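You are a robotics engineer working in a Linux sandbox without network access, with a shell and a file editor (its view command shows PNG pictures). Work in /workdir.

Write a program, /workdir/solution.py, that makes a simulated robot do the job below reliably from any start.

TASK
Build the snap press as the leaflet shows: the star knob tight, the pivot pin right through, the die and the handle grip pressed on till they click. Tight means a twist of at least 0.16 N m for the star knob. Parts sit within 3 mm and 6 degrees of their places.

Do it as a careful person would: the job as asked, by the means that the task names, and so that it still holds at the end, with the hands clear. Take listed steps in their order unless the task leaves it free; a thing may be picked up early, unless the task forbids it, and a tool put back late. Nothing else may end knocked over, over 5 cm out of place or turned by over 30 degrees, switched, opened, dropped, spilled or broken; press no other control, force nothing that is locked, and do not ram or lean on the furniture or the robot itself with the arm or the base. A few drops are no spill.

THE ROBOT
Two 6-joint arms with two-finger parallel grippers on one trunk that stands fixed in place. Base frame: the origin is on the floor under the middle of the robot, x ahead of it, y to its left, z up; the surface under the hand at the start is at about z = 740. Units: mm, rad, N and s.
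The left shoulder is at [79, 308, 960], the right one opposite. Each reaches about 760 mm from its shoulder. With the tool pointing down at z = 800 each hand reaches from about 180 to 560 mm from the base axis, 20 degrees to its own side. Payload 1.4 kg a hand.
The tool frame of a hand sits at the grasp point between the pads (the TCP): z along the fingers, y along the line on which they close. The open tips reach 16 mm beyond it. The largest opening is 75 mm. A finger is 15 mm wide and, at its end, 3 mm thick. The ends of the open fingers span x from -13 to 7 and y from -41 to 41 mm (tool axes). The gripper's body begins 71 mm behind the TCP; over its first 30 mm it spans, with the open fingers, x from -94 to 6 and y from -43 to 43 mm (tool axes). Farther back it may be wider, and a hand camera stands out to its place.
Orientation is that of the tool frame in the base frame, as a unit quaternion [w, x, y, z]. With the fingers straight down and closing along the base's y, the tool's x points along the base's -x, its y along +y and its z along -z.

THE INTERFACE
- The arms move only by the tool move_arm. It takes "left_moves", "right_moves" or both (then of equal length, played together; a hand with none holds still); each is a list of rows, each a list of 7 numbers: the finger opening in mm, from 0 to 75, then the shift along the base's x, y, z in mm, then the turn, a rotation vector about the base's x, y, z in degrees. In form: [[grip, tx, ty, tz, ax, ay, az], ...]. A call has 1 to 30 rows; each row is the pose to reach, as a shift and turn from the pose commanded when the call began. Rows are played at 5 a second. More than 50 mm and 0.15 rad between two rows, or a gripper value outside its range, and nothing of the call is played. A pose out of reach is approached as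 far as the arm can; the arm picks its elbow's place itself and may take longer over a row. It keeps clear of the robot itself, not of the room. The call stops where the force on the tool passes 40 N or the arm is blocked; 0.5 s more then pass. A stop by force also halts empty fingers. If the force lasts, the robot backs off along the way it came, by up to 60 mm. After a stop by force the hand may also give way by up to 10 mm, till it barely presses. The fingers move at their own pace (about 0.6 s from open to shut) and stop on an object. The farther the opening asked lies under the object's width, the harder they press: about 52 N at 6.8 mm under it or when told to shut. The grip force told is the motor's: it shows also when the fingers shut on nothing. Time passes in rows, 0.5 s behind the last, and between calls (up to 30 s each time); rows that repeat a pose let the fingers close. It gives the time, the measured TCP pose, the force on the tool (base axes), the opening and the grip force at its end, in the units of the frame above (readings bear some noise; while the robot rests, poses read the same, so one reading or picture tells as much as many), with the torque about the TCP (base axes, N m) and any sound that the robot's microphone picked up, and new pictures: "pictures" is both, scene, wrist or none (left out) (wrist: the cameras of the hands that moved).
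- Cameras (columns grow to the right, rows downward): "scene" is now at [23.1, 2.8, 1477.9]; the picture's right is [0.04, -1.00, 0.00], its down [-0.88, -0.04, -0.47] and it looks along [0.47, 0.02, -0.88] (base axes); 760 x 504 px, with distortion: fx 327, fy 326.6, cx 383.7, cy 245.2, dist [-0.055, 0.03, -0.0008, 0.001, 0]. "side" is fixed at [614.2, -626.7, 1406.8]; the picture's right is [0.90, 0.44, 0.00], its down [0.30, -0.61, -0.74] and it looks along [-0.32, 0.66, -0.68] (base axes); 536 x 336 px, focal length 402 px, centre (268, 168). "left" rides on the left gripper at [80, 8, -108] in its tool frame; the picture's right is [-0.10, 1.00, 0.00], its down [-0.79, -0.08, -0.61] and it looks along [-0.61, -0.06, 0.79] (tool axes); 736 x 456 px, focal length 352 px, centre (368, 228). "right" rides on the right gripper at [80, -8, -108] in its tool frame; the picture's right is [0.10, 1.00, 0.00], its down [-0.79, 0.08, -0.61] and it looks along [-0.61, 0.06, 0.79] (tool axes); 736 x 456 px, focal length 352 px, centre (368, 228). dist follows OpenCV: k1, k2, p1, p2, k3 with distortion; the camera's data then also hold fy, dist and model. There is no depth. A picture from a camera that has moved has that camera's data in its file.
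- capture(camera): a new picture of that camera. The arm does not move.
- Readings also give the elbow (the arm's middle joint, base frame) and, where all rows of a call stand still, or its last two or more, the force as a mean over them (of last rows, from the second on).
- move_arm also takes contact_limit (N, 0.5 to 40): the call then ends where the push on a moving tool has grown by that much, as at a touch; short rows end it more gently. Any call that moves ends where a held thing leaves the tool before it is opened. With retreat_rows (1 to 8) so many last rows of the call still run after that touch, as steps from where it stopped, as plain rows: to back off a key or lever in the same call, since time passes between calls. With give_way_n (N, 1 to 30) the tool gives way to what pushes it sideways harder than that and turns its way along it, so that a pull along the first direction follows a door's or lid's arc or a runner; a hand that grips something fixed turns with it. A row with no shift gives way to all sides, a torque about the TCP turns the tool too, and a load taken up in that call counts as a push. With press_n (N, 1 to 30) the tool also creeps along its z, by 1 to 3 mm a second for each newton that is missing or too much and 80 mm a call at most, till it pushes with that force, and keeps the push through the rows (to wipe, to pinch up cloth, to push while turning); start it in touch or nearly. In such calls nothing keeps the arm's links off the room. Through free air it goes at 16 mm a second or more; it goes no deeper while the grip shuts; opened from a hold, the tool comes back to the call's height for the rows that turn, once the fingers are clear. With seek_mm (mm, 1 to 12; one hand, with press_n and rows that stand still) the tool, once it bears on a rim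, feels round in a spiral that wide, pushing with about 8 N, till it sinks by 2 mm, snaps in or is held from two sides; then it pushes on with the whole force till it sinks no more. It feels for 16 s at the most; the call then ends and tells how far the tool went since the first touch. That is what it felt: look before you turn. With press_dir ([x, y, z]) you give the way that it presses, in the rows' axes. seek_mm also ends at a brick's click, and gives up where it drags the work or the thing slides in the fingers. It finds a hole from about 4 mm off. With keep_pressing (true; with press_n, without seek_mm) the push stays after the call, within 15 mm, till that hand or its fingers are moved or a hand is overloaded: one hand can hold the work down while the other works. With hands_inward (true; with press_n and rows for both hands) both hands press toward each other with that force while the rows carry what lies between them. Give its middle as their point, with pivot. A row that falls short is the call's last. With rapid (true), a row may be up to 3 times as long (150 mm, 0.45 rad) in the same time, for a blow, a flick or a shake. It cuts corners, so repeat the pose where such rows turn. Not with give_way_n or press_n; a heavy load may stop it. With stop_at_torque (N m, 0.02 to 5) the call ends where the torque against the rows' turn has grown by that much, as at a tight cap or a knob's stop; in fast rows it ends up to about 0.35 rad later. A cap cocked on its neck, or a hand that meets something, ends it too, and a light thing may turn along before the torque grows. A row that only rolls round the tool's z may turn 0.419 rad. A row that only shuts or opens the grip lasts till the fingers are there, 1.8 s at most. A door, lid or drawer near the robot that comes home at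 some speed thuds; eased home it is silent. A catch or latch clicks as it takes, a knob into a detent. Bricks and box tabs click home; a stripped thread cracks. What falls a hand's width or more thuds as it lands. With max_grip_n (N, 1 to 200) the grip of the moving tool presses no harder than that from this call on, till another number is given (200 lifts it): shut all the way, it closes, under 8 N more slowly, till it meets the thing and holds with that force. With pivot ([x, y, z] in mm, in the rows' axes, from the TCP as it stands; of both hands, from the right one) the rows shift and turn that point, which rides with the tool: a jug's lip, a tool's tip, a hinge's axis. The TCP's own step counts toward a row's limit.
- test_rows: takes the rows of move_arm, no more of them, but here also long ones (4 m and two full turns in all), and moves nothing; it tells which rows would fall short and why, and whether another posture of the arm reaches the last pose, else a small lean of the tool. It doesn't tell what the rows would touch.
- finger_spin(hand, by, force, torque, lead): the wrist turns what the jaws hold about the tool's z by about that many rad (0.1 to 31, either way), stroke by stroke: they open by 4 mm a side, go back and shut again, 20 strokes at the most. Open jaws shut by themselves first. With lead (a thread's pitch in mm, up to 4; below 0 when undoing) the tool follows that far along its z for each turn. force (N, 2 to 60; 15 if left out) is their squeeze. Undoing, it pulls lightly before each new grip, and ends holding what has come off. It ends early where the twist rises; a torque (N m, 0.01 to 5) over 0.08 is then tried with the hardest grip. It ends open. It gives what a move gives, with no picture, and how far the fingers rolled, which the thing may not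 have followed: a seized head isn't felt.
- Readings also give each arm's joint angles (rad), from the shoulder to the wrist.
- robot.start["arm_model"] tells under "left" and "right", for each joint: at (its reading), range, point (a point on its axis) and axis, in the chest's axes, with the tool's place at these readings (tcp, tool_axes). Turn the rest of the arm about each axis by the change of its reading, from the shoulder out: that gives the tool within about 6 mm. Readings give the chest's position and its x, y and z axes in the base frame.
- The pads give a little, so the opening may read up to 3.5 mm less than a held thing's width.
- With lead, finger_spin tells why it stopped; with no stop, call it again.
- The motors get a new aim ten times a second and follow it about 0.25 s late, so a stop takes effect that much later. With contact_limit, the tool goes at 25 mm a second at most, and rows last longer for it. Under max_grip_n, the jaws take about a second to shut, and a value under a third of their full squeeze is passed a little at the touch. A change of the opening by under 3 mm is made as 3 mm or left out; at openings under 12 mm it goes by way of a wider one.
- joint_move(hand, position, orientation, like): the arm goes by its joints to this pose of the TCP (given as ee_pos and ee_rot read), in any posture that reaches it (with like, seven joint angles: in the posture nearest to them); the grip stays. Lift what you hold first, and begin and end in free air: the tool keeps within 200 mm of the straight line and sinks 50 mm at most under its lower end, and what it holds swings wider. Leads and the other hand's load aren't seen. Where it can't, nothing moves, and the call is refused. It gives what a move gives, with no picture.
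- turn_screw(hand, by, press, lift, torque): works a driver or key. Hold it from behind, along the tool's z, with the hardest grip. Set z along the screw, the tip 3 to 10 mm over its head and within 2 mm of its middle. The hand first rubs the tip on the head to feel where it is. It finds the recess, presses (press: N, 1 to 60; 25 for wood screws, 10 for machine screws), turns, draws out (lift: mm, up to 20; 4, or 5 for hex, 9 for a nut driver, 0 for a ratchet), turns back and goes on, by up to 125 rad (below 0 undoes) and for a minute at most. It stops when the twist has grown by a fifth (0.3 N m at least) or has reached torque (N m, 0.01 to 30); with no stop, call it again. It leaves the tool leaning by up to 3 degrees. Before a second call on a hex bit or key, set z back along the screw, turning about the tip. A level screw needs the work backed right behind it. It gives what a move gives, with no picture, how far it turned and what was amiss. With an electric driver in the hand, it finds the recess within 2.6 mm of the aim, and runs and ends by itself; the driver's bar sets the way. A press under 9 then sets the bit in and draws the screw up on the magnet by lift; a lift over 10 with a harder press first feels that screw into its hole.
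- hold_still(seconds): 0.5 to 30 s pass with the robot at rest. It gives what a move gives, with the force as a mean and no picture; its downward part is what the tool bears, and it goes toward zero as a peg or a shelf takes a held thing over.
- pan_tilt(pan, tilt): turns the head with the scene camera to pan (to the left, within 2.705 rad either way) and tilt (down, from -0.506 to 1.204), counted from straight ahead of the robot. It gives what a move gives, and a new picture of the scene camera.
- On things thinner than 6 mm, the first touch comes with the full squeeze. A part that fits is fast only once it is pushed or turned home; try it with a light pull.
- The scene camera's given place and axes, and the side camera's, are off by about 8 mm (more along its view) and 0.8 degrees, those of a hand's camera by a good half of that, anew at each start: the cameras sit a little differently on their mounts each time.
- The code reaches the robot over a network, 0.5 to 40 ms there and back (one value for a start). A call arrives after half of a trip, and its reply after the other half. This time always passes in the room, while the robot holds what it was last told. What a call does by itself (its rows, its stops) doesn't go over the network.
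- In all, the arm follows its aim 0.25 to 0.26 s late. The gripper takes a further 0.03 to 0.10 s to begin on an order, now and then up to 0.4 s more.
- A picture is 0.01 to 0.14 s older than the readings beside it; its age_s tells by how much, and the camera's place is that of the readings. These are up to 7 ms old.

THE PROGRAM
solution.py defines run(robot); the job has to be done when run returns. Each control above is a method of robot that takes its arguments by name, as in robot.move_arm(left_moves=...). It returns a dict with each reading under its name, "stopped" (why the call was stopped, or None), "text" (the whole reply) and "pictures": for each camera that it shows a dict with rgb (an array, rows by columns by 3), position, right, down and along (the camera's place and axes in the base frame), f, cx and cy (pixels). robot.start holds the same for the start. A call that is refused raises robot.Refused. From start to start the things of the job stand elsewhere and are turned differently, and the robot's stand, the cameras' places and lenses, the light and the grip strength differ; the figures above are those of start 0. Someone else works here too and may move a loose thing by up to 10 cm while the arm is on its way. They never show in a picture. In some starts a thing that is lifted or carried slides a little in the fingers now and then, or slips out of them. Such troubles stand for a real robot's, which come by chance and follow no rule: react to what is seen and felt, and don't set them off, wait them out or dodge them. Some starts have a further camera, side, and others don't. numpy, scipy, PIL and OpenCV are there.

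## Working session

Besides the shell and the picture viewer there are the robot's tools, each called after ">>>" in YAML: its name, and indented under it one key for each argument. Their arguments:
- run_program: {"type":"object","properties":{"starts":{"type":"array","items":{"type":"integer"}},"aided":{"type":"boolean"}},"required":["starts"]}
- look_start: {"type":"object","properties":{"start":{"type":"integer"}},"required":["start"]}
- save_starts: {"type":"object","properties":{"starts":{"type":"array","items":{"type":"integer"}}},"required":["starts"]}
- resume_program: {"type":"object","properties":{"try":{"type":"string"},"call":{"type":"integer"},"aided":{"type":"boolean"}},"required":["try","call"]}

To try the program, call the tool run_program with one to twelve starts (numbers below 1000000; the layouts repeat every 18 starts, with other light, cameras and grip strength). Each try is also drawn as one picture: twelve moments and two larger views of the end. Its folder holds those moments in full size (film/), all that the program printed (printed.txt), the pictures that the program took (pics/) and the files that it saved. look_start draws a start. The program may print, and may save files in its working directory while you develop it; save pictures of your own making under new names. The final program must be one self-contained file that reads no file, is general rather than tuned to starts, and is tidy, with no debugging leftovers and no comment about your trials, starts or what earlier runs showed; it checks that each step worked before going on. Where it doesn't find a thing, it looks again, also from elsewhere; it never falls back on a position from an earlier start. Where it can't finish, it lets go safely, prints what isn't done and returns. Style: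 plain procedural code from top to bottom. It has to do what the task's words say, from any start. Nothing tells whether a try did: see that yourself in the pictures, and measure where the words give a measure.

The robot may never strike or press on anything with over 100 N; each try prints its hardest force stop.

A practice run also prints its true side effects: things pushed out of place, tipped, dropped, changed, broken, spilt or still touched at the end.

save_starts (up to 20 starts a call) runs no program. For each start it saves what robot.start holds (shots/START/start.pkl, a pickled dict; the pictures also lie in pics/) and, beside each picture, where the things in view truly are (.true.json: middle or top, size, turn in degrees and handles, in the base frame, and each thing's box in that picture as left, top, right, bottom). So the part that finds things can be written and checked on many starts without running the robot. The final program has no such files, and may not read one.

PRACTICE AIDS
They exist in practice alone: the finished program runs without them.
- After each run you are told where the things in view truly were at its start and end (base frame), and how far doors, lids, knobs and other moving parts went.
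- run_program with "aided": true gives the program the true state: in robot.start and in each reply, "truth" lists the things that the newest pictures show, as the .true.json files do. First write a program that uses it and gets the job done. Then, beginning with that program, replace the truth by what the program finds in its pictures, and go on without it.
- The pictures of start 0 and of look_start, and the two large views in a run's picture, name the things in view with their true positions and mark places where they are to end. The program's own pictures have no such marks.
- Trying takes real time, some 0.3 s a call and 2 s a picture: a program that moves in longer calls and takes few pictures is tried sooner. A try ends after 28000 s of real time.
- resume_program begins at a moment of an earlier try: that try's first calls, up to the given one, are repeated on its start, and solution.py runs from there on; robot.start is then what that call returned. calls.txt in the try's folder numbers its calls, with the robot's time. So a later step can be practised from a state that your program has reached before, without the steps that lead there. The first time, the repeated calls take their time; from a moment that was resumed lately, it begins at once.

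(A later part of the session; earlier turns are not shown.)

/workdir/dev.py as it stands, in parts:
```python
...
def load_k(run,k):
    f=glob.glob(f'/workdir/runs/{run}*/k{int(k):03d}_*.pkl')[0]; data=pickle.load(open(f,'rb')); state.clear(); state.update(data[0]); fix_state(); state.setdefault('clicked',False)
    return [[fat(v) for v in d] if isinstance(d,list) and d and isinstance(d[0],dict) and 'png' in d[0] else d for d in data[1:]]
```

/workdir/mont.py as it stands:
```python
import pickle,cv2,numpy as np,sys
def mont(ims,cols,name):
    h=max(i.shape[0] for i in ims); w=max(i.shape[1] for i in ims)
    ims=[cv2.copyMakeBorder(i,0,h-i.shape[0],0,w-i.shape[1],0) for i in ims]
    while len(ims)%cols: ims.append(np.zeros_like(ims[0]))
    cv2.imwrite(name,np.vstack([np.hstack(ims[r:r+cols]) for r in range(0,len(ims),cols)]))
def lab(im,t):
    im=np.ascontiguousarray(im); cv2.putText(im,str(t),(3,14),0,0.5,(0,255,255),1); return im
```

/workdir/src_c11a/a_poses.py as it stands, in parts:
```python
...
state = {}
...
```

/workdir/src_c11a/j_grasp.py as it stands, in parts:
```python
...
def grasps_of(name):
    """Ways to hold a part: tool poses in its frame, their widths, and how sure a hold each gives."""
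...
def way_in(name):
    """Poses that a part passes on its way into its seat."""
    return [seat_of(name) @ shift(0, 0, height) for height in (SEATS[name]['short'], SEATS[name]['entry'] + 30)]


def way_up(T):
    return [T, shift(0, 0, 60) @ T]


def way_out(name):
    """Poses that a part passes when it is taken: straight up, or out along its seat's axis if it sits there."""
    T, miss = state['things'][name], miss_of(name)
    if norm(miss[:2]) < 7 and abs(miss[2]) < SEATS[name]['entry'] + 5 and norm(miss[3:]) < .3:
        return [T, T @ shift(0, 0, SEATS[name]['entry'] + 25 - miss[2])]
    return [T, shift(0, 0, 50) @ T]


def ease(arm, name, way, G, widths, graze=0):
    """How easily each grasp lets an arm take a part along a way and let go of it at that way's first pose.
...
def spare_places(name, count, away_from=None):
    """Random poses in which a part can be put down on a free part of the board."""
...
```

View /workdir/runs/047_start109/film.png

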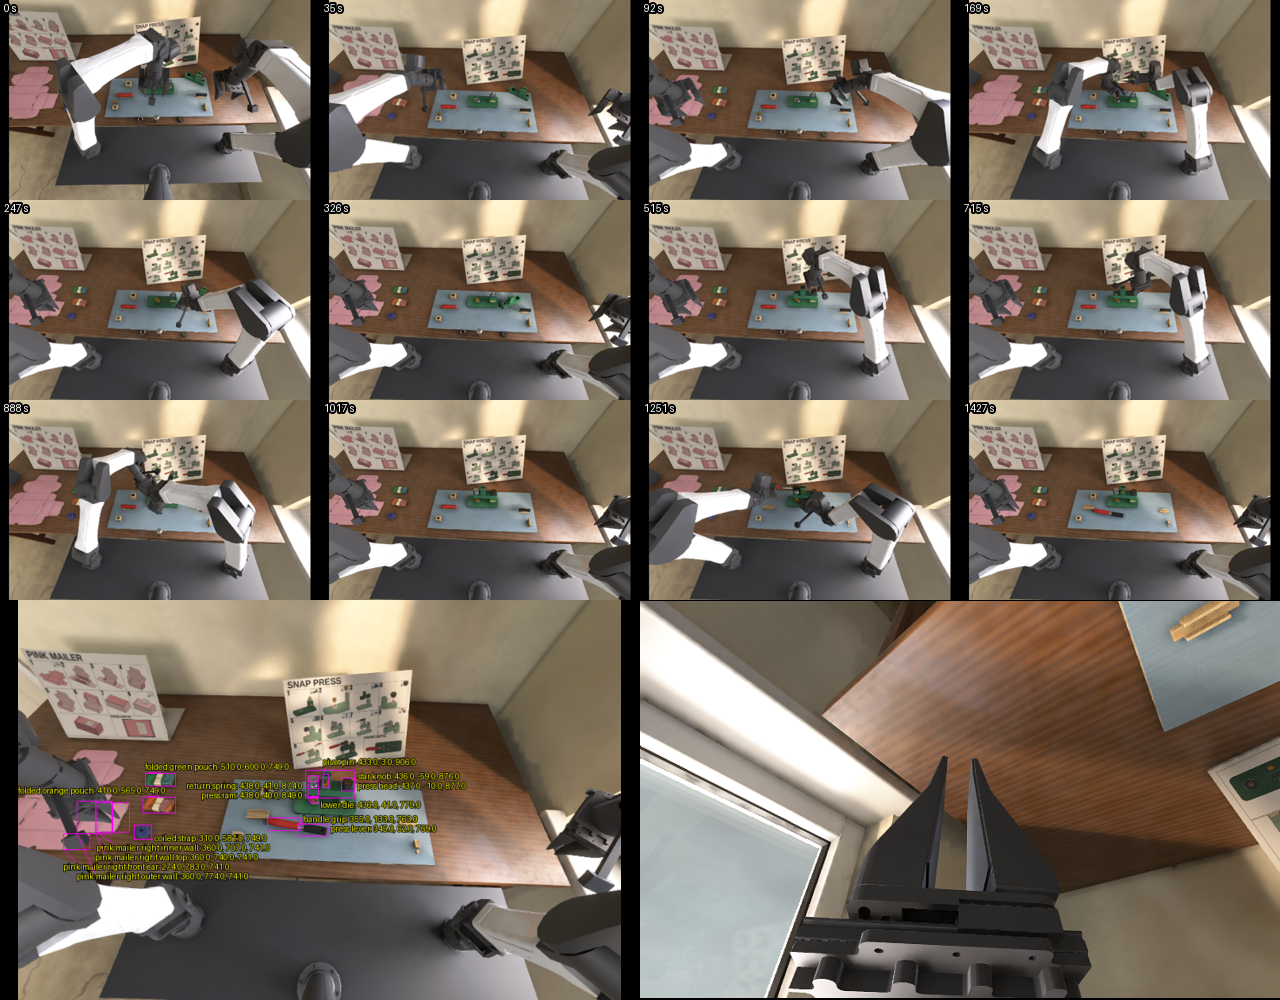

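```bash
cd /workdir && cat s.sh n.sh; ./s.sh 047_start109 | cut -c1-220
```

```text
#!/bin/bash
# s.sh RUN: short story of each try
for d in runs/${1}*; do echo "== $d"; grep -e SETBACK -e DONE -e 'put down' -e again -e STOP -e 'slid?' -e CRASH -e TEXT $d/notes.txt | sed 's/  */ /g; s/\[ /[/g; s/ \]/]/g' | cut -c1-130; done
#!/bin/bash
# n.sh RUN[_startN] [extra grep -v patterns]: the notes of a run, without the survey's
d=$(ls -d runs/${1}* | head -1); shift
grep -v -e '\] sight' -e '  try' -e cradle -e misfit -e '\] mount' -e '\] press' -e '\] leaflet' "$@" $d/notes.txt | sed 's/  */ /g; s/\[ /[/g; s/ \]/]/g' | cut -c1-200
== runs/047_start109
[91 65] TEXT ['heard: snap'] {}
[98 67] DONE die k021@152 [-0.2 0.4 0.2 1.7 0.6 0.] True
[108 74] put down head [44.53 -241.07 0.] 1.0 0
[152 76] TEXT ['heard: thud', 'stopped in row 6 (left hand): the held thing left the tool; the commanded pose is now the measured 
[152 76] STOP left stopped in row 6 (left hand): the held thing left the tool; the commanded pose is now the measured one [] [1.11
[152 76] SETBACK the head has slipped from the fingers k027@212
[160 81] again head k029@226 0.76 [4.29 -181.5 43.41]
[200 86] DONE head k046@286 [0.3 -0.4 0.5 -1.3 -0.2 -0.2] False
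[213 91] slid? 0.38 0.38 [0.6 0. -1.9 -0. 1.7 -0.1]
[214 91] slid? 0.33 0.43 [0.3 0.3 -1.3 0.4 0.7 -0.2]
[224 93] slid? 0.36 0.35 [1.6 0.1 -3.7 0. -3.4 -0.2]
[226 94] slid? 0.31 0.33 [1.6 -0.2 -3.8 -0.3 -3.1 0.1]
[226 94] slid? 0.31 0.33 [1.8 -0.3 -4. -0.4 -3.2 0.2]
[240 96] slid? 0.34 0.35 [1. 0.2 -1.6 0.1 0.6 -0.2]
[385 101] DONE knob k062@494 [-0.9 0.1 1.6 -0.1 0.8 -0.] False
[428 112] DONE spring k077@555 [-0.6 -0.4 -3.3 0.1 -1.3 -0.] False
[442 116] slid? 0.53 0.6 [1.8 -0.2 -3. 0.1 0.8 -0.2]
[481 123] DONE ram k094@628 [-0.4 0.1 0.5 0.2 0.1 -0.] False
[493 126] slid? 0.22 0.38 [-13. 0.4 7.7 -0.5 -29.5 -0.3]
[494 126] TEXT ['stopped in row 1 (left hand): the held thing left the tool; the commanded pose is now the measured one'] {}
[494 126] STOP left stopped in row 1 (left hand): the held thing left the tool; the commanded pose is now the measured one [] [0.5
[494 126] SETBACK the lever has slipped from the fingers k097@643
[503 128] again lever k099@658 1.05 [-55.47 -232.3 20.]
[549 136] DONE lever k114@722 [-0.1 0.2 1.4 -1. -1.7 0.3] False
[614 148] DONE pin k128@808 [5.4 1.3 0.5 1.7 -6.8 -0.] False
[614 157] SETBACK no free way for the right arm k129@808
[678 164] TEXT ['heard: snap'] {}
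[689 166] DONE grip k148@907 [2.7 -2.4 1. 1.4 0.4 0.] True
[745 177] TEXT ['heard: thud'] {}
[754 180] DONE pin k164@995 [-0. -0.1 0.4 -1.2 0.1 0.] False
```

```bash
cd /workdir && ./n.sh 047_start109 -e anchor | awk '/DONE ram/{f=1} f' | cut -c1-190 | grep -v '^\[4[89]' | awk 'NR<75'
```

```text
[503 128] again lever k099@658 1.05 [-55.47 -232.3 20.]
[503 129] plan lever left direct score 0.76 start 1.0 goal 1.0 sure 0.76 w 11.4 lean 48.05 best [1. 1.] [1. 1.]
[506 130] last look lever k100@662 0.55 78 [-0.51 0.28 0.25]
[515 130] at grasp [4.2 -0.3 1.9 -0.4 0.2 0.1] [1.78 -1.52 0.5] 11.5
[516 130] hold lever k101@673 w 11.5 score 0.66 70 [-0.9 0. -0.9 -0.1 -0.3 -0.] F [-0.99 1.21 -2.6]
[517 130] hold lever k102@675 w 11.5 score 0.64 64 [0.4 0.1 -0.2 0. 2.5 0.1] F [1.39 -1.31 -2.]
[519 132] watch [-152. -19.47 58.61] own [4.92 192.89 21.78] 1426
[523 132] hold lever k103@683 w 11.5 score 0.63 64 [0.5 0. -0.2 0.1 2.5 0.2] F [0.7 0.09 -1.3]
[523 132] receiver head 0.5 192 [-0.2 0. -0. -0. -0. 0.1]
[523 132] measure lever k104@684 0.77 [65, 130] [0.67 0.84] by [-0.5 -1.2 -2.9 2.6 -0.1 -0.2] seat [-0.3 -0.8 45.8 2.2 -0. -0.3] sd [0.46 0.33 0.33]
[526 132] hold lever k105@688 w 11.5 score 0.63 64 [0.5 0. -0.2 0.1 2.6 0.2] F [-0.29 0.6 -2.1]
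[526 133] receiver head 0.48 209 [-0.1 0.1 -0. 0.1 -0. 0.3]
[526 133] measure lever k106@689 0.76 [65, 133] [0.67 0.83] by [0.5 -0.1 -0.6 -0.1 0.1 -0.] seat [0.6 0.4 46.8 -0.2 0.2 -0.1] sd [0.79 0.32 0.4]
[529 133] hold lever k107@693 w 11.5 score 0.63 65 [0.4 0. -0.1 0.1 2.5 0.1] F [1.89 -0.72 -0.7]
[529 133] receiver head 0.5 192 [-0.2 0. 0. 0. -0.1 0.4]
[529 133] measure lever k108@694 0.79 [63, 130] [0.67 0.87] by [0.1 0.8 0.2 0. 0. -0.] seat [1.3 0.9 37.2 -0.1 0.1 0.2] sd [0.78 0.31 0.42]
[529 133] hold lever k109@695 w 11.5 score 0.63 65 [0.3 0. -0.1 0.1 2.4 0.1] F [1.89 -0.72 -0.7]
[531 134] watch [7.37 -115.01 154.28] own [-149.66 -21.43 48.26] 1421
[531 135] receiver head 0.52 211 [-0.3 -0.1 0. -0.2 0. 0.1]
[531 135] measure lever k110@700 0.78 [64, 130, 80] [0.65 0.88 0.78] by [0.1 -0. 0.2 0. -0.2 -0.] seat [0.8 0.7 37.4 0.1 -0.2 0.5] sd [0.65 0.3 0.38]
[531 135] feed [0.8 0.7 37.4 0.1 -0.2 0.5] trails 1.9 f -2.4 F [0.8 0.19 -0.8] w 11.5 19
[532 135] feed [0.3 0.7 35.7 0.1 -0.2 0.5] trails 1.9 f -2.11 F [1.5 -0.01 -1.2] w 11.5 19
[533 135] feed [-0.4 0.7 34.5 0.2 -0.4 0.] trails -0.02 f -0.8 F [-1.19 0.52 -1.4] w 11.5 19
[534 135] feed [0.6 0.7 32.8 0.1 -0.2 0.2] trails 0.71 f -0.8 F [-5.19 0.87 -2.8] w 11.5 19
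[535 135] feed [0.5 -0.7 31.5 -0.1 -0.4 -0.2] trails 1.91 f -0.8 F [-1.28 1.32 -1.3] w 11.5 19
[536 135] feed [0.5 -0.2 26.1 0.1 0.3 -0.1] trails 1.91 f -1.96 F [-2.1 0.33 -2.7] w 11.5 19
[537 135] feed [1.1 -0.4 25.6 0. 0.1 -0.1] trails 1.91 f -1.13 F [0.3 -0.4 -1.3] w 11.5 19
[538 135] feed [-0.3 0.2 21.3 0.1 0.2 -0.1] trails 1.91 f -1.88 F [0.09 -0.5 -1.3] w 11.5 19
[539 135] feed [-0.2 0.3 15.9 -0. -0. 0.] trails 1.91 f -2.0 F [1.1 -0.31 -1.7] w 11.5 19
[540 135] feed [-0.1 0.2 12.1 -0.2 -0.3 0.] trails 1.91 f -1.53 F [-0.99 0.62 -1.5] w 11.5 19
[541 135] feed [-0.4 -0. 8.4 -0.1 -0.3 0.1] trails 1.91 f -1.04 F [2.3 -0.22 -0.7] w 11.5 19
[542 135] feed [-0.5 0.2 3.2 -0.2 -0.4 0.1] trails 1.91 f -1.11 F [0.5 0.3 -2.1] w 11.5 19
[543 135] feed [-0.5 0.2 0.6 -0.1 -0.4 0.1] trails 1.91 f -1.14 F [0.51 0.5 -0.7] w 11.5 19
[544 135] feed [0.1 -0.3 -0.2 -0.3 -0.3 0.1] trails 1.91 f -0.47 F [-0.99 1.01 -0.2] w 11.5 19
[546 135] eased [-0.1 -0.6 -0.1 -0.3 -0.3 0.1] [-0.69 0.71 -1.6]
[546 135] hold lever k111@716 w 11.5 score 0.63 57 [0.6 0.1 -0.5 0.1 2.5 0.1] F [-0.69 0.71 -1.6]
[546 135] receiver head 0.51 98 [-0.2 -0.2 -0. -0.1 0. 0.1]
[546 135] measure lever k112@717 0.69 [55, 75] [0.7 0.72] by [-0.2 0.9 0.3 0.2 -0.8 0.2] seat [-0.3 0.5 0.2 -0.1 -1.1 0.2] sd [0.42 0.87 0.74]
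[549 135] receiver head 0.44 116 [-0.2 -0.2 -0. -0.2 0.1 0.]
[549 136] measure lever k113@722 0.68 [57, 104] [0.57 0.77] by [-0.1 -0.6 1. -1. -0.5 -0.1] seat [-0.1 0.2 1.4 -1. -1.7 0.3] sd [0.94 1.12 1.24]
[549 136] DONE lever k114@722 [-0.1 0.2 1.4 -1. -1.7 0.3] False
[549 138] plan pin right direct score 0.26 start 0.76 goal 0.65 sure 0.51 w 15.0 lean 3.47 best [0.26 0.96] [1. 1.]
[552 138] last look pin k115@726 0.79 52 [0.96 -1.11 0.17]
[558 139] at grasp [-0. -0.2 0.9 -0.1 0.1 0.] [0.5 -0.11 -0.4] 14.5
[559 139] hold pin k116@734 w 14.5 score 0.74 39 [0.4 -0. -0.4 -0. -0.8 -0.2] F [3.6 0.36 -1.4]
[560 139] hold pin k117@736 w 14.5 score 0.69 38 [0.2 0. -0.3 -0. -0.5 -0.1] F [-0.81 -0.59 -0.2]
[562 140] watch [-68.81 122.65 64.41] own [-137.31 -88.46 78.76] 1045
[568 140] hold pin k118@746 w 14.5 score 0.68 38 [0.2 -0.1 -0.3 0. -0.6 -0.1] F [-0.61 -0.89 -0.8]
[568 140] receiver head 0.51 169 [0.1 0.2 0.2 -0.1 -0.1 0.1]
[568 140] measure pin k119@747 0.66 [39, 37] [0.77 0.63] by [0.2 0.7 -0.8 0.2 -0.4 -0.1] seat [0. -0.2 58.5 -0.1 0.1 0.] sd [0.38 0.46 0.36]
[570 141] hold pin k120@750 w 14.5 score 0.64 39 [0.3 0. -0.6 -0. -0.5 -0.2] F [-0.91 -0.69 0.7]
[570 141] receiver head 0.52 185 [0.1 0.1 0.2 -0. -0.1 0.1]
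[570 141] measure pin k121@751 0.59 [39, 54] [0.73 0.54] by [0.5 -0.2 0.2 -0.1 -0. -0.] seat [0.6 -1.1 46.2 -0.3 -0.3 -0.] sd [0.36 0.42 0.38]
[570 141] hold pin k122@752 w 14.5 score 0.69 39 [0.3 -0.1 -0.3 0. -0.7 -0.2] F [-0.91 -0.69 0.7]
[572 142] watch [26.62 148.45 -95.93] own [-66.21 124.42 63.78] 1047
[572 142] receiver head 0.55 286 [0.1 0.2 0.1 -0.1 -0.1 -0.1]
[572 142] measure pin k123@757 0.57 [40, 55, 65] [0.76 0.54 0.52] by [-0.2 0.1 -0.1 0.5 -0.1 0.] seat [1.5 -0.3 45.5 0.5 -0.7 -0.] sd [0.37 0.34 0.37]
[572 142] feed [1.3 0.9 45.5 0.8 -0.1 -0.] trails 1.72 f -2.4 F [-0. 0.15 0.5] w 14.5 19
[573 142] feed [-0. -0.1 43.4 0.5 0.1 0.] trails 1.72 f -2.24 F [0.05 -1.06 0.61] w 14.5 19
[574 142] feed [-0.6 0.7 41.7 0.2 -0.1 -0.1] trails -1.09 f -0.8 F [0.21 -0.07 0.4] w 14.5 19
[575 142] feed [0.4 -0.5 39.4 0.1 -0.3 -0.2] trails -0.87 f -0.8 F [0.87 -2.03 3.72] w 14.5 19
[576 143] feed [-0.1 -0.3 37.7 -0.3 0. 0.2] trails -0.15 f -0.8 F [0.96 -0.97 3.71] w 14.5 19
[577 143] feed [-0.4 -0.2 34.2 -0.1 0.1 0.] trails -0.15 f -1.18 F [0.26 -0.83 2.61] w 14.5 19
[578 143] feed [0.2 0.3 31. -0.1 0.1 0.1] trails -0.15 f -1.48 F [0.19 -0.91 1.91] w 14.5 19
[579 143] feed [0.3 -0.1 26.4 -0.2 0.1 0.2] trails -0.15 f -1.3 F [0.87 -1.74 4.82] w 14.5 19
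[580 143] feed [0.6 -0.4 21.1 -0. 0. 0.2] trails -0.15 f -1.41 F [-0.36 -0.34 1.3] w 14.5 19
[581 143] feed [0.4 0.1 16.9 -0.2 -0. 0.3] trails -0.15 f -1.11 F [0.32 -1.47 2.41] w 14.5 19
[582 143] feed [0.4 0.2 12. -0. 0.1 0.1] trails -0.15 f -1.04 F [1.32 -1.06 2.61] w 14.5 19
[583 143] feed [0.4 -0.3 11.8 -0.6 1.2 0.2] trails -0.15 f 0.86 F [1.24 -1.11 4.41] w 14.5 19
[585 143] eased [0. 0.1 11.8 -0.2 0.7 -0.1] [0.01 0.13 -1.7]
[585 143] hold pin k124@771 w 14.5 score 0.41 19 [0.3 -0. -0.3 0. 0.1 0.] F [1.7 0.08 0.1]
[585 143] receiver head 0.56 189 [0.1 0. -0.1 -0.1 -0. -0.2]
[585 143] measure pin k125@772 0.49 [19, 28] [0.53 0.52] by [-1. -0.7 0.4 -0.8 1.5 -0.] seat [-0.9 0.4 12.5 1. 2.2 0.] sd [1.59 0.57 0.61]
[588 143] receiver head 0.66 199 [0.1 -0. -0. -0. -0. -0.2]
```

```bash
cd /workdir && ./n.sh 047_start109 -e anchor | awk '/DONE pin k128/{f=1} f' | cut -c1-170 | grep -v ' feed ' 
```

```text
[614 148] DONE pin k128@808 [5.4 1.3 0.5 1.7 -6.8 -0.] False
[614 154] plan grip left direct score 0.61 start 0.81 goal 1.0 sure 0.75 w 23.0 lean 2.1 best [1. 0.46] [1. 1.]
[614 157] SETBACK no free way for the right arm k129@808
[618 158] last look grip k130@813 0.74 93 [0.14 0.44 0.06]
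[622 158] at grasp [0.1 0.6 1.1 -0. 0.1 0.4] [0.09 -0.9 1.7] 21.4
[623 158] hold grip k131@819 w 21.4 score 0.81 48 [-0.3 0. -0.1 0. -0.1 0.2] F [4.39 -1.25 -1.9]
[624 158] hold grip k132@821 w 21.4 score 0.76 49 [-0.2 0. -0.1 0. 0. 0.3] F [1.39 -0.51 -1.]
[626 159] watch [-202.92 -104.85 -9.02] own [-87.04 172.26 82.05] 311
[628 159] hold grip k133@827 w 21.4 score 0.81 48 [-0.3 -0. -0.1 0. 0.2 0.3] F [-2.58 2.33 -0.3]
[628 160] receiver head 0.74 60 [0.1 0.1 -0. -0. 0.1 -1.3]
[628 160] receiver lever 0.89 104 [0.1 -0.2 -0.1 -0.7 -0.1 1.2]
[628 160] measure grip k134@828 0.83 [47, 74] [0.87 0.85] by [1. -0.5 -1.2 -0.3 -0.5 0.] seat [-4.2 -0.3 64.8 -0.5 0.2 0.] sd [0.99 0.69 0.68]
[631 160] hold grip k135@832 w 21.4 score 0.8 48 [-0.2 -0. -0. 0. 0.1 0.3] F [0.4 0.1 -0.7]
[631 160] receiver head 0.74 59 [0.1 0. -0. -0.1 0.1 -1.4]
[631 160] receiver lever 0.9 104 [0.1 -0.2 -0.1 -0.6 -0.1 1.2]
[631 160] measure grip k136@833 0.85 [48, 75] [0.86 0.88] by [-0.1 -0.1 0.3 0. 0. 0.] seat [-0.3 0. 65.3 0. -0. 0.] sd [0.99 0.69 0.69]
[633 160] hold grip k137@836 w 21.4 score 0.81 49 [-0.4 0. -0.1 0. 0.2 0.3] F [-3.57 2.84 -2.2]
[633 160] receiver head 0.75 60 [0.2 -0. -0. -0.1 0.1 -1.3]
[633 160] receiver lever 0.88 104 [0.1 -0.3 -0.2 -0.6 -0.1 1.1]
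[633 161] measure grip k138@837 0.87 [49, 81] [0.88 0.91] by [0.1 0.6 0.4 -0. 0.3 -0.1] seat [0.6 -0.3 55.1 0. -0.4 0.] sd [0.98 0.68 0.63]
[633 161] hold grip k139@838 w 21.4 score 0.81 48 [-0.3 -0. -0.1 0. 0.1 0.3] F [-3.57 2.84 -2.2]
[635 162] watch [-88.77 -174.83 135.42] own [-203.31 -110.42 -11.13] 279
[635 162] receiver head 0.79 157 [0.1 -0. 0.1 -0.1 0. -1.4]
[635 162] receiver lever 0.85 230 [0.2 -0.4 -0.2 -0.6 -0.1 1.2]
[635 162] measure grip k140@843 0.83 [48, 81, 65] [0.88 0.91 0.74] by [-0.9 -0.4 0.5 0.1 0.3 -0.] seat [1.8 -0. 55.6 0.2 -0.9 -0.] sd [0.48 0.31 0.5]
[655 163] eased [-1. -0.2 1.3 -0.1 0.2 0.2] [-0.15 -0.27 -0.8]
[655 163] hold grip k141@864 w 21.4 score 0.71 48 [-0.1 0. -0.2 -0. -1.2 0.2] F [-0.01 -0.8 -0.3]
[655 163] receiver head 0.8 97 [-0. -0. 0.1 -0.1 -0.1 -1.3]
[655 163] receiver lever 0.79 106 [-0.3 -0.9 -0.5 -1. 0. 0.]
[655 163] measure grip k142@865 0.75 [49, 55] [0.77 0.79] by [0.6 0.1 -1. 0.1 -0.2 -0.] seat [-0.3 -0.7 0.8 0.5 -1.1 0.] sd [1.14 0.64 0.86]
[655 163] fingertip right 0.88 13.59
[678 164] TEXT ['heard: snap'] {}
[680 164] eased [-1.4 0. -0.4 -0.4 0.5 0.4] [-1.68 -0.57 -1.09]
[684 165] watch [-223.35 -105.86 -66.36] own [-84.16 172.01 86.82] 604
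[684 165] hold grip k143@897 w 21.4 score 0.76 47 [0.1 0. -0.2 -0. -1.5 0.4] F [-0.2 0.2 -1.6]
[684 165] receiver head 0.58 196 [-0.2 0.8 0.3 -0.3 -0.3 -0.4]
[684 165] measure grip k144@898 0.78 [47, 70] [0.81 0.81] by [3. 0. 2.1 0.2 -0.9 -0.3] seat [-2.4 0.4 0.5 -0.6 -0.6 0.] sd [0.82 0.71 0.81]
[684 165] centre 1.25
[686 165] hold grip k145@901 w 21.4 score 0.75 48 [0.1 0. -0.3 -0. -1.3 0.4] F [1.29 -0.51 -1.8]
[686 165] receiver head 0.61 193 [-0.3 0.8 0.3 -0.3 -0.3 -0.3]
[686 165] measure grip k146@902 0.79 [47, 70] [0.8 0.83] by [-0.1 0. 1. 0. 0.1 -0.] seat [-2.9 0.5 1.4 -0.6 -1. -0.] sd [0.82 0.71 0.7]
[686 165] centre 0.38
[689 166] receiver head 0.6 207 [-0.2 0.8 0.3 -0.2 -0.3 -0.4]
[689 166] measure grip k147@907 0.79 [94, 77] [0.78 0.83] by [1. -0.6 -1.3 0.4 -0.2 -0.4] seat [-3.5 0.9 1. -1. -1. 0.] sd [0.84 0.76 0.71]
[689 166] DONE grip k148@907 [2.7 -2.4 1. 1.4 0.4 0.] True
[689 171] plan pin right direct score 0.07 start 0.19 goal 0.94 sure 0.38 w 15.0 lean 81.6 best [0.16 0.19] [1. 1.]
[692 171] last look pin k149@911 0.65 16 [0.47 0.07 -0.14]
[698 171] at grasp [0.4 0.3 -0.3 -0.1 0.1 -0.1] [-1.61 -0.48 0.1] 14.3
[699 171] hold pin k150@919 w 14.3 score 0.28 22 [0.3 -0. 0. -0.1 1. -0.] F [0.72 1.49 -0.2]
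[700 171] hold pin k151@921 w 14.3 score 0.42 23 [0.5 0. 0.2 0. -1.9 0.] F [-0.2 -0.1 0.]
[702 172] watch [-11.41 -42.37 146.72] own [-192.12 -18.02 -40.41] 428
[705 173] hold pin k152@928 w 14.3 score 0.35 22 [0.4 0. 0.4 -0. -1.9 0.] F [-0.3 0.4 -0.6]
[705 173] receiver head 0.69 277 [0.1 0.1 0.1 -0.1 0.2 -1.3]
[705 173] measure pin k153@929 0.65 [24, 47] [0.39 0.85] by [-4.9 -0.4 1.7 -0.3 4.6 -0.1] seat [-5.3 -0.2 61.7 -0.4 3.8 0.] sd [0.82 0.45 0.39]
[710 173] hold pin k154@935 w 14.3 score 0.35 22 [0.6 -0. 0.5 0.1 -2.2 0.1] F [-0.01 -0.7 -0.4]
[710 173] receiver head 0.69 296 [-0. 0.2 0.1 -0.1 -0. -1.3]
[710 173] measure pin k155@936 0.64 [26, 53] [0.43 0.78] by [-0.3 -0.4 -0. 0.2 0.3 0.] seat [-1. -1.3 57.6 -0. 0.7 -0.] sd [0.76 0.44 0.39]
[714 173] hold pin k156@941 w 14.3 score 0.32 22 [0.5 -0. 0.4 0.3 -1.6 0.1] F [0.88 -1.91 0.]
[714 174] receiver head 0.7 309 [-0. 0.1 0.1 -0.1 0. -1.3]
[714 174] measure pin k157@942 0.52 [25, 67] [0.45 0.58] by [0.1 0.4 0.4 -0.1 -0.1 -0.] seat [-0.9 0.7 46.6 -0.4 0. -0.] sd [0.7 0.42 0.37]
[714 174] hold pin k158@943 w 14.3 score 0.31 23 [0.8 0. -0.3 -0.2 2.2 -0.1] F [0.88 -1.91 0.]
[716 175] watch [-33.64 160.82 42.26] own [-9.16 -41.19 150.27] 402
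[716 175] receiver head 0.61 415 [0. 0.2 0.1 -0.2 0.1 -1.3]
[716 175] measure pin k159@948 0.55 [24, 68, 66] [0.41 0.64 0.54] by [-0.8 0.5 0. 0.2 0.5 0.1] seat [-1.6 0.7 46.6 -0.2 0.5 0.] sd [0.34 0.28 0.27]
[729 175] eased [-0.1 0. 11.7 -0.1 0.1 -0.1] [0.12 0.07 -0.3]
[729 175] hold pin k160@962 w 14.3 score 0.42 22 [0. -0.1 0.6 0.2 -1.6 0.1] F [0.3 0.1 0.1]
[729 176] receiver head 0.6 294 [0. 0.2 -0. -0.3 0. -1.5]
[729 177] slid2? 0.33 0.28 0.37 0.29 [-0.6 -0. -0.5 0.1 10.1 0.]
[729 177] measure pin k161@963 0.33 [18, 20] [0.45 0.28] by [-0.5 -0.5 -0.9 0.1 0.7 0.1] seat [-0.3 -0.6 10.9 0. 0.8 0.] sd [1.16 0.69 0.39]
[732 177] receiver head 0.63 284 [0.1 0.2 0. -0.3 0.1 -1.3]
[732 177] measure pin k162@968 0.4 [40, 25] [0.31 0.61] by [2.6 3.5 0. 3.2 -2.7 -0.] seat [0.6 3.9 9.4 3.4 -1.4 0.] sd [1. 1.09 0.37]
[732 177] fingertip right 0.99 6.64
[745 177] TEXT ['heard: thud'] {}
[749 177] eased [-0.3 0.5 0.8 0.1 -0.1 0.1] [-0.01 -1.62 1.48]
[752 178] watch [-35.2 -64.17 215.85] own [-275.75 382.09 205.43] 930
[754 179] watch [-82.93 -110.58 -27.54] own [-36.66 -61.56 217.82] 814
[754 179] receiver head 0.56 176 [0.4 -0.2 -0.2 0. -0.4 -0.7]
[754 180] measure pin k163@995 0.6 [33, 51] [0.64 0.62] by [0.1 -0.7 0.6 -0.8 -0.6 -0.1] seat [-0. -0.1 0.4 -1.2 -0.2 -0.] sd [0.79 0.76 0.26]
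[754 180] DONE pin k164@995 [-0. -0.1 0.4 -1.2 0.1 0.] False
```

```bash
cd /workdir && ./n.sh 047_start109 | awk '/measure pin k125/{f=1} /DONE pin k128/{print; exit} f' | cut -c1-170 | grep -v ' feed '; cat vk.py | head -50; python3 vk.py 047_start109 126,127 pin
```

```text
[585 143] measure pin k125@772 0.49 [19, 28] [0.53 0.52] by [-1. -0.7 0.4 -0.8 1.5 -0.] seat [-0.9 0.4 12.5 1. 2.2 0.] sd [1.59 0.57 0.61]
[588 143] anchor left 0.46 14 [1.1 -0.1 0.1 -0. 0. 0.2]
[588 143] anchor right 0.73 174 [-0.1 -0.8 0. -0.1 -0.2 -0.3]
[588 143] receiver head 0.66 199 [0.1 -0. -0. -0. -0. -0.2]
[588 143] anchor left 0.55 99 [0.5 0.4 -0.2 -0.1 -0. -0.1]
[588 143] anchor right 0.71 102 [0. -0.1 -0. 0.1 0. 0.1]
[588 143] measure pin k126@777 0.69 [39, 32] [0.65 0.83] by [1.3 1.2 0.7 2.9 -1.9 -0.3] seat [0.4 -0.1 13.3 1.8 -1. -0.] sd [1.55 0.68 0.63]
[588 143] fingertip right 0.99 6.24
[609 144] eased [1.6 1.8 -0.3 -0.1 0.1 -0.] [-1.3 0.1 -0.4]
[612 145] watch [-42.01 -59.64 125.96] own [-275.3 382.13 204.11] 1105
[614 148] watch [-164.64 40.05 0.47] own [-42.71 -56.57 124.58] 601
[614 148] anchor left 0.5 21 [0.3 1.3 0.3 0.1 -0.1 0.]
[614 148] anchor right 0.61 84 [0.5 -0.1 0.6 0.1 -0. -0.]
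[614 148] receiver head 0.65 270 [0. 0.1 0.1 -0.1 0. -1.4]
[614 148] anchor left 0.65 120 [-0.3 1. 0.4 0.1 0. 0.]
[614 148] anchor right 0.63 152 [0.1 -0. -0.1 0. 0. -0.1]
[614 148] measure pin k127@808 0.51 [51, 36] [0.48 0.62] by [5.5 1.2 -0.9 0.9 -7.6 0.8] seat [4.8 -2.8 0.5 -3.4 -6.1 -0.] sd [0.73 0.7 0.25]
[614 148] DONE pin k128@808 [5.4 1.3 0.5 1.7 -6.8 -0.] False
"""vk.py RUN k008,k009 [name] : draws kept views with the part's outline"""
from dev import *
import sys
d=sorted(glob.glob('runs/'+sys.argv[1]+'*'))[0]; ims=[]
plain='-p' in sys.argv; full='-f' in sys.argv
for k in sys.argv[2].split(','):
    f=glob.glob(f'{d}/k{int(k):03d}_*.pkl')[0]; data=pickle.load(open(f,'rb')); state.clear(); state.update(data[0]); fix_state()
    views=[fat(v) for v in data[1]]; name=sys.argv[3]
    T=data[3] if len(data)>3 else state['things'][name]
    for v in views:
        if '-1' in sys.argv and v is not views[0]: continue
        p=world_shot(v,name)
        if len(data)>3:
            import dev; dev.note=lambda *a:None
            p0=anchored(world_shot(v,'base',slack=camera_doubt(v)*2),MODELS['base'],np.eye(4)); p=world_shot(v,name,camera=inv(p0['look']))
        c=project(v,apply(p['look'],middle_of(name,T))); r=max(60,1.6*norm(MODELS[name]['V']-MODELS[name]['middle']).max()*v['f']/norm(apply(p['look'],middle_of(name,T))))
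        box=None if full else (max(c[0]-r,0),max(c[1]-r,0),max(c[0]+r,60),max(c[1]+r,60))
        im=draw(v,[] if plain else [(MODELS[name],p['look']@T)],k=1 if full else 4,box=box,occ=p['others'])
        if im.size: ims.append(lab(im if full else sized(im,420,420),f'{k} {v["hand"]}'))
mont(ims,2 if full else 4,'v/a.png')
```

View /workdir/v/a.png

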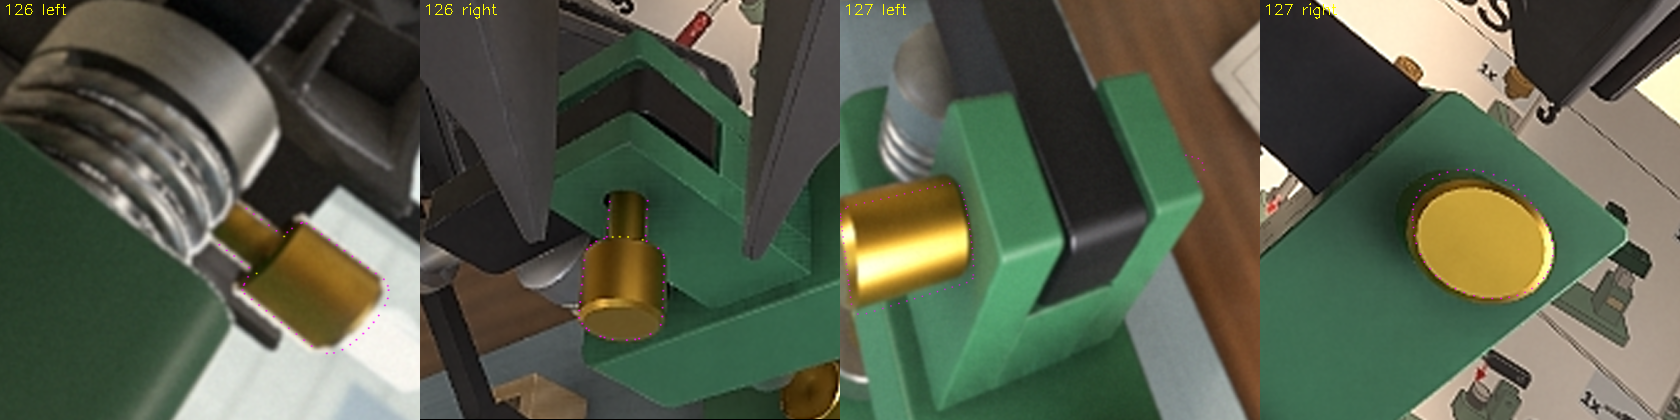

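View /workdir/runs/047_start110/film.png

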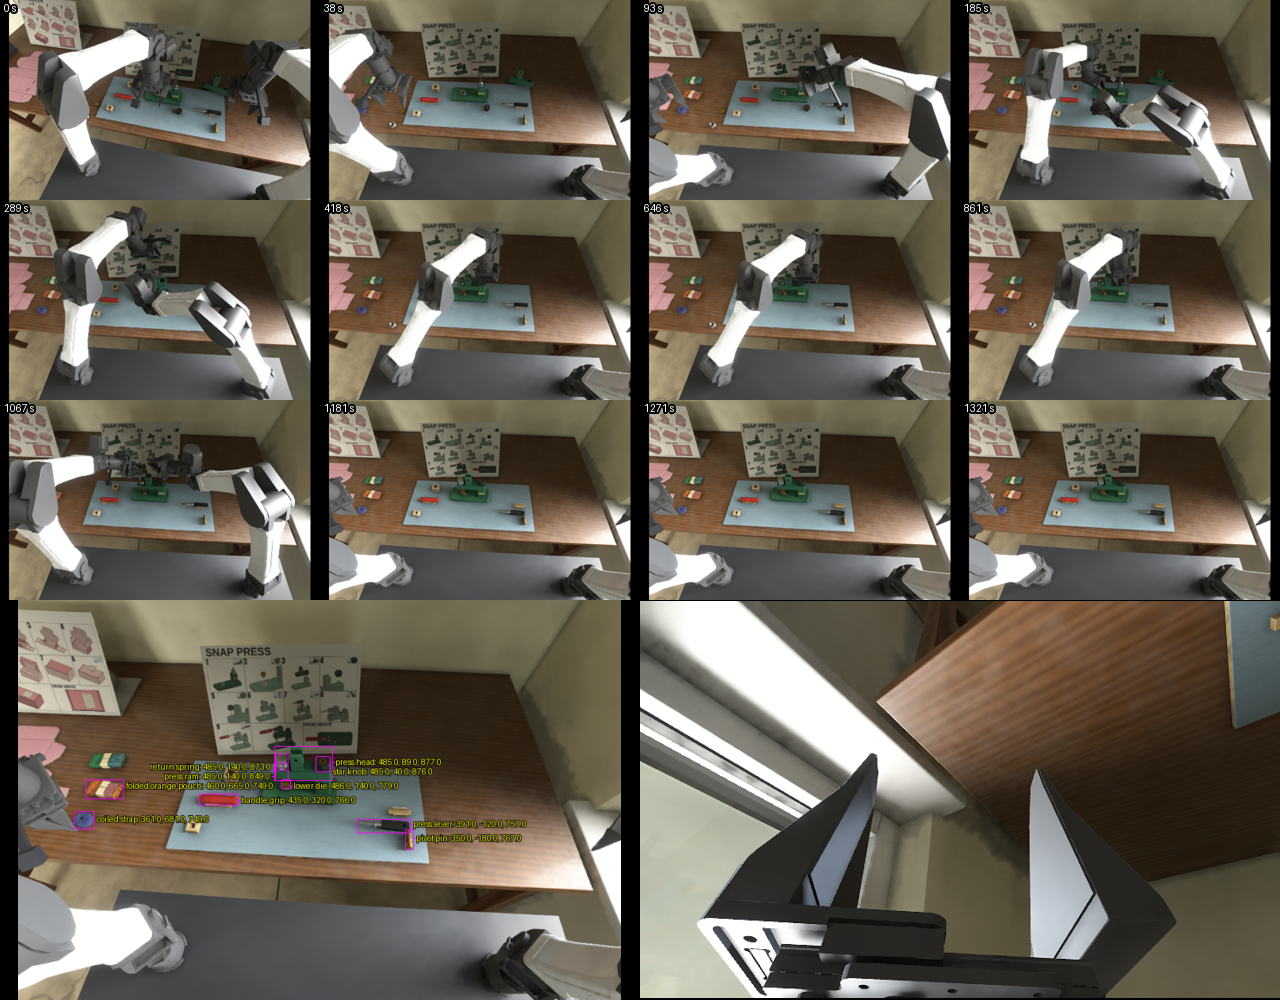

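```bash
cd /workdir && ./s.sh 047_start110 | cut -c1-150; ./n.sh 047_start110 -e anchor | awk '/DONE ram/{f=1} f' | cut -c1-190 | head -40;  ./n.sh 047_start110 -e anchor | grep -B14 'does not reach' | cut -c1-170
```

```text
== runs/047_start110
[87 66] TEXT ['heard: snap'] {}
[94 67] DONE die k015@142 [0.1 0. -0.3 1.7 -0.7 0.] True
[143 72] DONE head k034@213 [1. 0.7 1.4 -1.6 0. 0.3] False
[309 82] SETBACK the left arm does not reach far enough k051@400
[378 90] DONE knob k055@479 [-0.4 -0.2 0.9 0.1 1. 0.] False
[423 102] DONE spring k070@542 [-1. -0.9 0.3 0.2 -1.6 -0.] False
[480 114] DONE ram k087@619 [-0.8 0.4 0.1 0.3 0.5 0.] False
[494 116] TEXT ['stopped in row 4 (left hand): the held thing left the tool; the commanded pose is now the measured one'] {}
[494 116] STOP left stopped in row 4 (left hand): the held thing left the tool; the commanded pose is now the measured one [] [0.2
[494 116] SETBACK the lever has slipped from the fingers k090@635
[502 121] again lever k092@649 0.85 [-94.31 -219.82 8.33]
[502 140] SETBACK no way to hold the lever k093@649
[502 161] SETBACK no way to hold the lever k095@650
[502 184] SETBACK no way to hold the lever k097@651
[502 205] SETBACK no way to hold the lever k099@652
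[502 226] SETBACK no way to hold the lever k101@653
[502 248] SETBACK no way to hold the lever k103@654
[502 272] SETBACK no way to hold the lever k105@655
[502 296] SETBACK no way to hold the lever k107@656
[480 114] DONE ram k087@619 [-0.8 0.4 0.1 0.3 0.5 0.] False
[480 115] plan lever left direct score 0.49 start 0.75 goal 0.75 sure 0.87 w 11.4 lean 42.78 best [1. 1.] [1. 1.]
[483 116] last look lever k088@623 0.57 90 [-0.48 1.05 0.18]
[492 116] at grasp [0.9 -0.3 0.4 0.1 0.1 -0.1] [-0.71 1.29 0.4] 11.7
[493 116] hold lever k089@634 w 11.7 score 0.55 89 [-0.3 0. -0.8 -0.2 -0.5 -0.1] F [3.12 -2.77 -2.1]
[494 116] TEXT ['stopped in row 4 (left hand): the held thing left the tool; the commanded pose is now the measured one'] {}
[494 116] STOP left stopped in row 4 (left hand): the held thing left the tool; the commanded pose is now the measured one [] [0.2 0.1 0.2] [-0.72 0.79 -0.35 -0.93 -0.64 -0.59]
[494 116] SETBACK the lever has slipped from the fingers k090@635
[495 116] base k091@637 1.56 0.46 0.46 [0.9 0.2 -0. 0. -0. -0.3]
[502 121] again lever k092@649 0.85 [-94.31 -219.82 8.33]
[502 140] plan lever left direct score 0.0 start 0.0 goal 0.0 sure 0.88 w 11.4 lean 91.93 best [0.36 0.94] [1. 1.]
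[502 140] SETBACK no way to hold the lever k093@649
[502 140] base k094@650 1.54 0.47 0.47 [0.9 0.3 -0. 0. -0. -0.3]
[502 161] plan lever left direct score 0.0 start 0.0 goal 0.0 sure 0.88 w 11.4 lean 91.93 best [0.36 0.94] [1. 1.]
[502 161] SETBACK no way to hold the lever k095@650
[502 162] base k096@651 1.56 0.46 0.46 [0.9 0.3 -0. 0. -0. -0.3]
[502 184] plan lever left direct score 0.0 start 0.0 goal 0.0 sure 0.88 w 11.4 lean 91.93 best [0.36 0.94] [1. 1.]
[502 184] SETBACK no way to hold the lever k097@651
[502 184] base k098@652 1.49 0.46 0.46 [0.9 0.3 -0. 0. -0. -0.3]
[502 205] plan lever left direct score 0.0 start 0.0 goal 0.0 sure 0.88 w 11.4 lean 91.93 best [0.36 0.94] [1. 1.]
[502 205] SETBACK no way to hold the lever k099@652
[502 206] base k100@653 1.66 0.46 0.46 [0.9 0.4 -0. 0. -0. -0.4]
[502 226] plan lever left direct score 0.0 start 0.0 goal 0.0 sure 0.88 w 11.4 lean 91.93 best [0.36 0.94] [1. 1.]
[502 226] SETBACK no way to hold the lever k101@653
[502 226] base k102@654 1.5 0.46 0.46 [0.9 0.2 -0. 0. -0. -0.3]
[502 248] plan lever left direct score 0.0 start 0.0 goal 0.0 sure 0.88 w 11.4 lean 91.93 best [0.36 0.94] [1. 1.]
[502 248] SETBACK no way to hold the lever k103@654
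[502 248] base k104@655 1.48 0.46 0.46 [0.9 0.1 -0. 0. -0. -0.3]
[502 272] plan lever left direct score 0.0 start 0.0 goal 0.0 sure 0.88 w 11.4 lean 91.93 best [0.36 0.94] [1. 1.]
[502 272] SETBACK no way to hold the lever k105@655
[502 272] base k106@656 1.59 0.46 0.46 [0.9 0.2 -0. 0. -0. -0.3]
[502 296] plan lever left direct score 0.0 start 0.0 goal 0.0 sure 0.88 w 11.4 lean 91.93 best [0.36 0.94] [1. 1.]
[502 296] SETBACK no way to hold the lever k107@656
[502 296] base k108@657 1.48 0.46 0.46 [0.9 0.2 -0. 0. -0. -0.3]
[250 80] stroke 2.73 0.1 32.2 [-3.6 -0.5 -2.4 -0.2 0.6 0.8]
[255 81] stroke 2.31 0.07 33.4 [-3.9 -0.4 -1.2 -0.4 0.1 0.9]
[260 81] stroke 1.89 0.07 31.2 [-2.4 0.4 0.7 -0.1 -0.1 0.9]
[265 81] stroke 1.48 0.11 33.3 [-4.7 -0. -2.3 -0.4 0.3 1.1]
[270 81] stroke 1.06 0.02 32.8 [-3. -0.6 -0.8 -0.3 0.3 0.8]
[275 81] stroke 0.64 0.09 31.5 [-2.8 -0.5 -3. -0.2 0.3 0.9]
[280 81] stroke 0.23 0.07 33.4 [-2.5 -0.3 -0.6 -0.1 0.4 0.7]
[285 81] stroke -0.19 0.15 33.0 [-9.7 -0.4 -0.6 -0.2 1.5 1.7]
[290 81] stroke -0.61 0.1 30.4 [-17.7 -0.8 2. -0.3 2.7 2.1]
[295 81] stroke -1.02 0.04 32.3 [-15.4 -1.2 -0.9 -0.5 2.6 1.7]
[300 81] stroke -1.44 0.07 30.2 [-17.9 -0.6 1.9 -0.4 2.6 2.]
[305 82] firm 15.72 0.28 [-4.1 -0.1 -0.6 0.4 0.3 2.]
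[306 82] firm 14.72 0.56 [-3.5 0.3 -0.1 0.3 0.4 3.1]
[306 82] stroke -1.86 0.64 31.0 [-3.5 0.3 -0.1 0.3 0.4 3.1]
[309 82] SETBACK the left arm does not reach far enough k051@400
```

```bash
cd /workdir && cat > t49.py <<'E'
from dev import *
import dev,time
np.set_printoptions(precision=2,suppress=True,linewidth=200)
load_k('047_start110',93); name='lever'
print(state['things'][name], state['last_seen'].keys(), state['fixtures'].keys())
G,widths,sure=grasps_of(name)
arms=list(state['arms'].values())
def options(way,graze=0): return np.array([ease(a,name,way,G,widths,graze)[0] for a in arms])
start=options(way_out(name),3); goal=options(way_in(name))
for nm,s in (('start',start),('goal',goal)):
    for k in range(2):
        print(nm,k,{float(w):int(((widths==w)&(s[k]>0)).sum()) for w in set(widths)})
        ok=s[k]>0
        z=G[ok][:,:3,2]; roll=np.degrees(np.arctan2(z[:,0],-z[:,2])); print('   roll hist',np.histogram(roll,np.arange(-180,181,20))[0])
places=spare_places(name,120); print(len(places))
for T in places[:40]:
    th=options(way_up(T))
    print(T[:3,3],T[2,:3],round(float(np.degrees(np.arctan2(T[1,1],T[0,1])))),(th>0).sum(1),(th*start).max(1),(th*goal).max(1))
E
python3 t49.py
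```

```text
[[  -0.      0.03   -1.    -95.77]
 [  -0.04    1.      0.03 -273.16]
 [   1.      0.04   -0.      6.34]
 [   0.      0.      0.      1.  ]] dict_keys([]) dict_keys(['table', 'board', 520, 700, -520, -700])
start 0 {24.0: 26, 10.9: 6, 11.4: 0}
   roll hist [ 0  0  0  0 32  0  0  0  0  0  0  0  0  0  0  0  0  0]
start 1 {24.0: 77, 10.9: 19, 11.4: 0}
   roll hist [ 0  0  0  0 92  4  0  0  0  0  0  0  0  0  0  0  0  0]
goal 0 {24.0: 0, 10.9: 230, 11.4: 83}
   roll hist [ 0  0  0  0  0  0  0  0 83 65 57 52 56  0  0  0  0  0]
goal 1 {24.0: 0, 10.9: 46, 11.4: 0}
   roll hist [ 0  0  0  0  0  0  0  0  0  0  2 13 11 20  0  0  0  0]
120
[  33.71 -198.25    6.29] [-1.    0.04  0.  ] 157 [16 27] [0. 0.] [0.  0.4]
[ -99.7  -168.81   12.  ] [0. 0. 1.] 82 [61 47] [0. 0.] [0.93 0.  ]
[  21.87 -225.57    6.29] [1.   0.04 0.  ] 148 [16 57] [0.27 0.33] [0. 0.]
[-120.59  -70.66    6.29] [-1.    0.04  0.  ] -96 [39 29] [0. 0.] [0.  0.4]
[-137.05  191.16    6.29] [-1.    0.04  0.  ] -75 [45  4] [0. 0.] [0. 0.]
[-135.47 -110.1     6.29] [-1.    0.04  0.  ] 107 [31 48] [0. 0.] [0.   0.35]
[-102.83  130.09   12.  ] [0. 0. 1.] 118 [99  0] [0. 0.] [0.93 0.  ]
[-86.58  38.88   6.29] [1.   0.04 0.  ] 89 [44  3] [0.3  0.24] [0. 0.]
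[ -95.79 -214.83   12.  ] [0. 0. 1.] 88 [48 72] [0. 0.] [0.93 0.  ]
[-123.96 -198.84    6.29] [-1.    0.04  0.  ] 83 [28 40] [0. 0.] [0.   0.35]
[-121.31  -43.97   12.  ] [0. 0. 1.] -63 [ 57 134] [0. 0.] [0.23 0.  ]
[  31.54 -274.41    6.29] [-1.    0.04  0.  ] 132 [10 69] [0. 0.] [0.  0.4]
[ -50.13 -183.7     6.29] [1.   0.04 0.  ] 155 [20 61] [0.3 0.5] [0. 0.]
[ -22.58 -192.27    6.29] [1.   0.04 0.  ] 156 [22 55] [0.3  0.43] [0. 0.]
[-112.27 -132.22   12.  ] [0. 0. 1.] 104 [ 65 102] [0. 0.] [0.93 0.  ]
[-122.95   35.38   12.  ] [0. 0. 1.] -89 [113  43] [0. 0.] [0.61 0.  ]
[ -86.61 -152.72   12.  ] [0. 0. 1.] 82 [56 40] [0. 0.] [0.72 0.  ]
[-121.53    5.84    6.29] [-1.    0.04  0.  ] -65 [39 38] [0. 0.] [0.   0.19]
[-140.53   64.11   12.  ] [0. 0. 1.] 100 [139  23] [0. 0.] [0.93 0.  ]
[-159.93  -97.63    6.29] [1.   0.04 0.  ] -31 [30 77] [0. 1.] [0. 0.]
[  30.38 -164.88   12.  ] [0. 0. 1.] 157 [37 73] [0. 0.] [0.93 0.  ]
[-81.55  -6.16   6.29] [1.   0.04 0.  ] 91 [36 13] [0.27 0.24] [0. 0.]
[-139.57  -25.6     6.29] [-1.    0.04  0.  ] 77 [72 14] [0. 0.] [0.   0.35]
[  68.6  -272.24   12.  ] [0. 0. 1.] 107 [ 0 24] [0. 0.] [0. 0.]
[  42.61 -216.87   12.  ] [0. 0. 1.] 161 [26 56] [0. 0.] [0.93 0.  ]
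[-159.41   76.57    6.29] [1.   0.04 0.  ] 83 [85  5] [0.3  0.24] [0. 0.]
[-101.48    6.84    6.29] [1.   0.04 0.  ] 71 [39 13] [0.15 0.24] [0. 0.]
[-100.81  -94.08   12.  ] [0. 0. 1.] 74 [75 41] [0. 0.] [0.58 0.  ]
[-126.89 -211.59    6.29] [1.   0.04 0.  ] 107 [24 70] [0.3 1. ] [0. 0.]
[-130.36 -155.63    6.29] [-1.    0.04  0.  ] 75 [38 30] [0. 0.] [0.   0.35]
[  25.12 -184.79    6.29] [-1.    0.04  0.  ] -83 [ 0 70] [0. 0.] [0.   0.38]
[  18.95 -209.48    6.29] [1.   0.04 0.  ] 139 [17 65] [0.27 0.6 ] [0. 0.]
[-132.47 -130.89    6.29] [1.   0.04 0.  ] -19 [27 49] [0. 1.] [0. 0.]
[ -46.3  -153.19    6.29] [-1.    0.04  0.  ] 122 [25 78] [0. 0.] [0.   0.36]
[-88.2  117.17   6.29] [-1.    0.04  0.  ] -131 [75 14] [0. 0.] [0. 0.]
[  10.68 -178.58    6.29] [-1.    0.04  0.  ] -79 [ 0 72] [0. 0.] [0.  0.4]
[ -77.52 -191.56    6.29] [-1.    0.04  0.  ] -2 [ 8 29] [0. 0.] [0.   0.35]
[ -95.94 -162.45    6.29] [-1.    0.04  0.  ] -24 [13 44] [0. 0.] [0.   0.35]
[   1.09 -225.38   12.  ] [0. 0. 1.] 126 [ 34 121] [0. 0.] [0.93 0.  ]
[-154.37  109.28    6.29] [-1.    0.04  0.  ] -52 [24  0] [0. 0.] [0. 0.]
```

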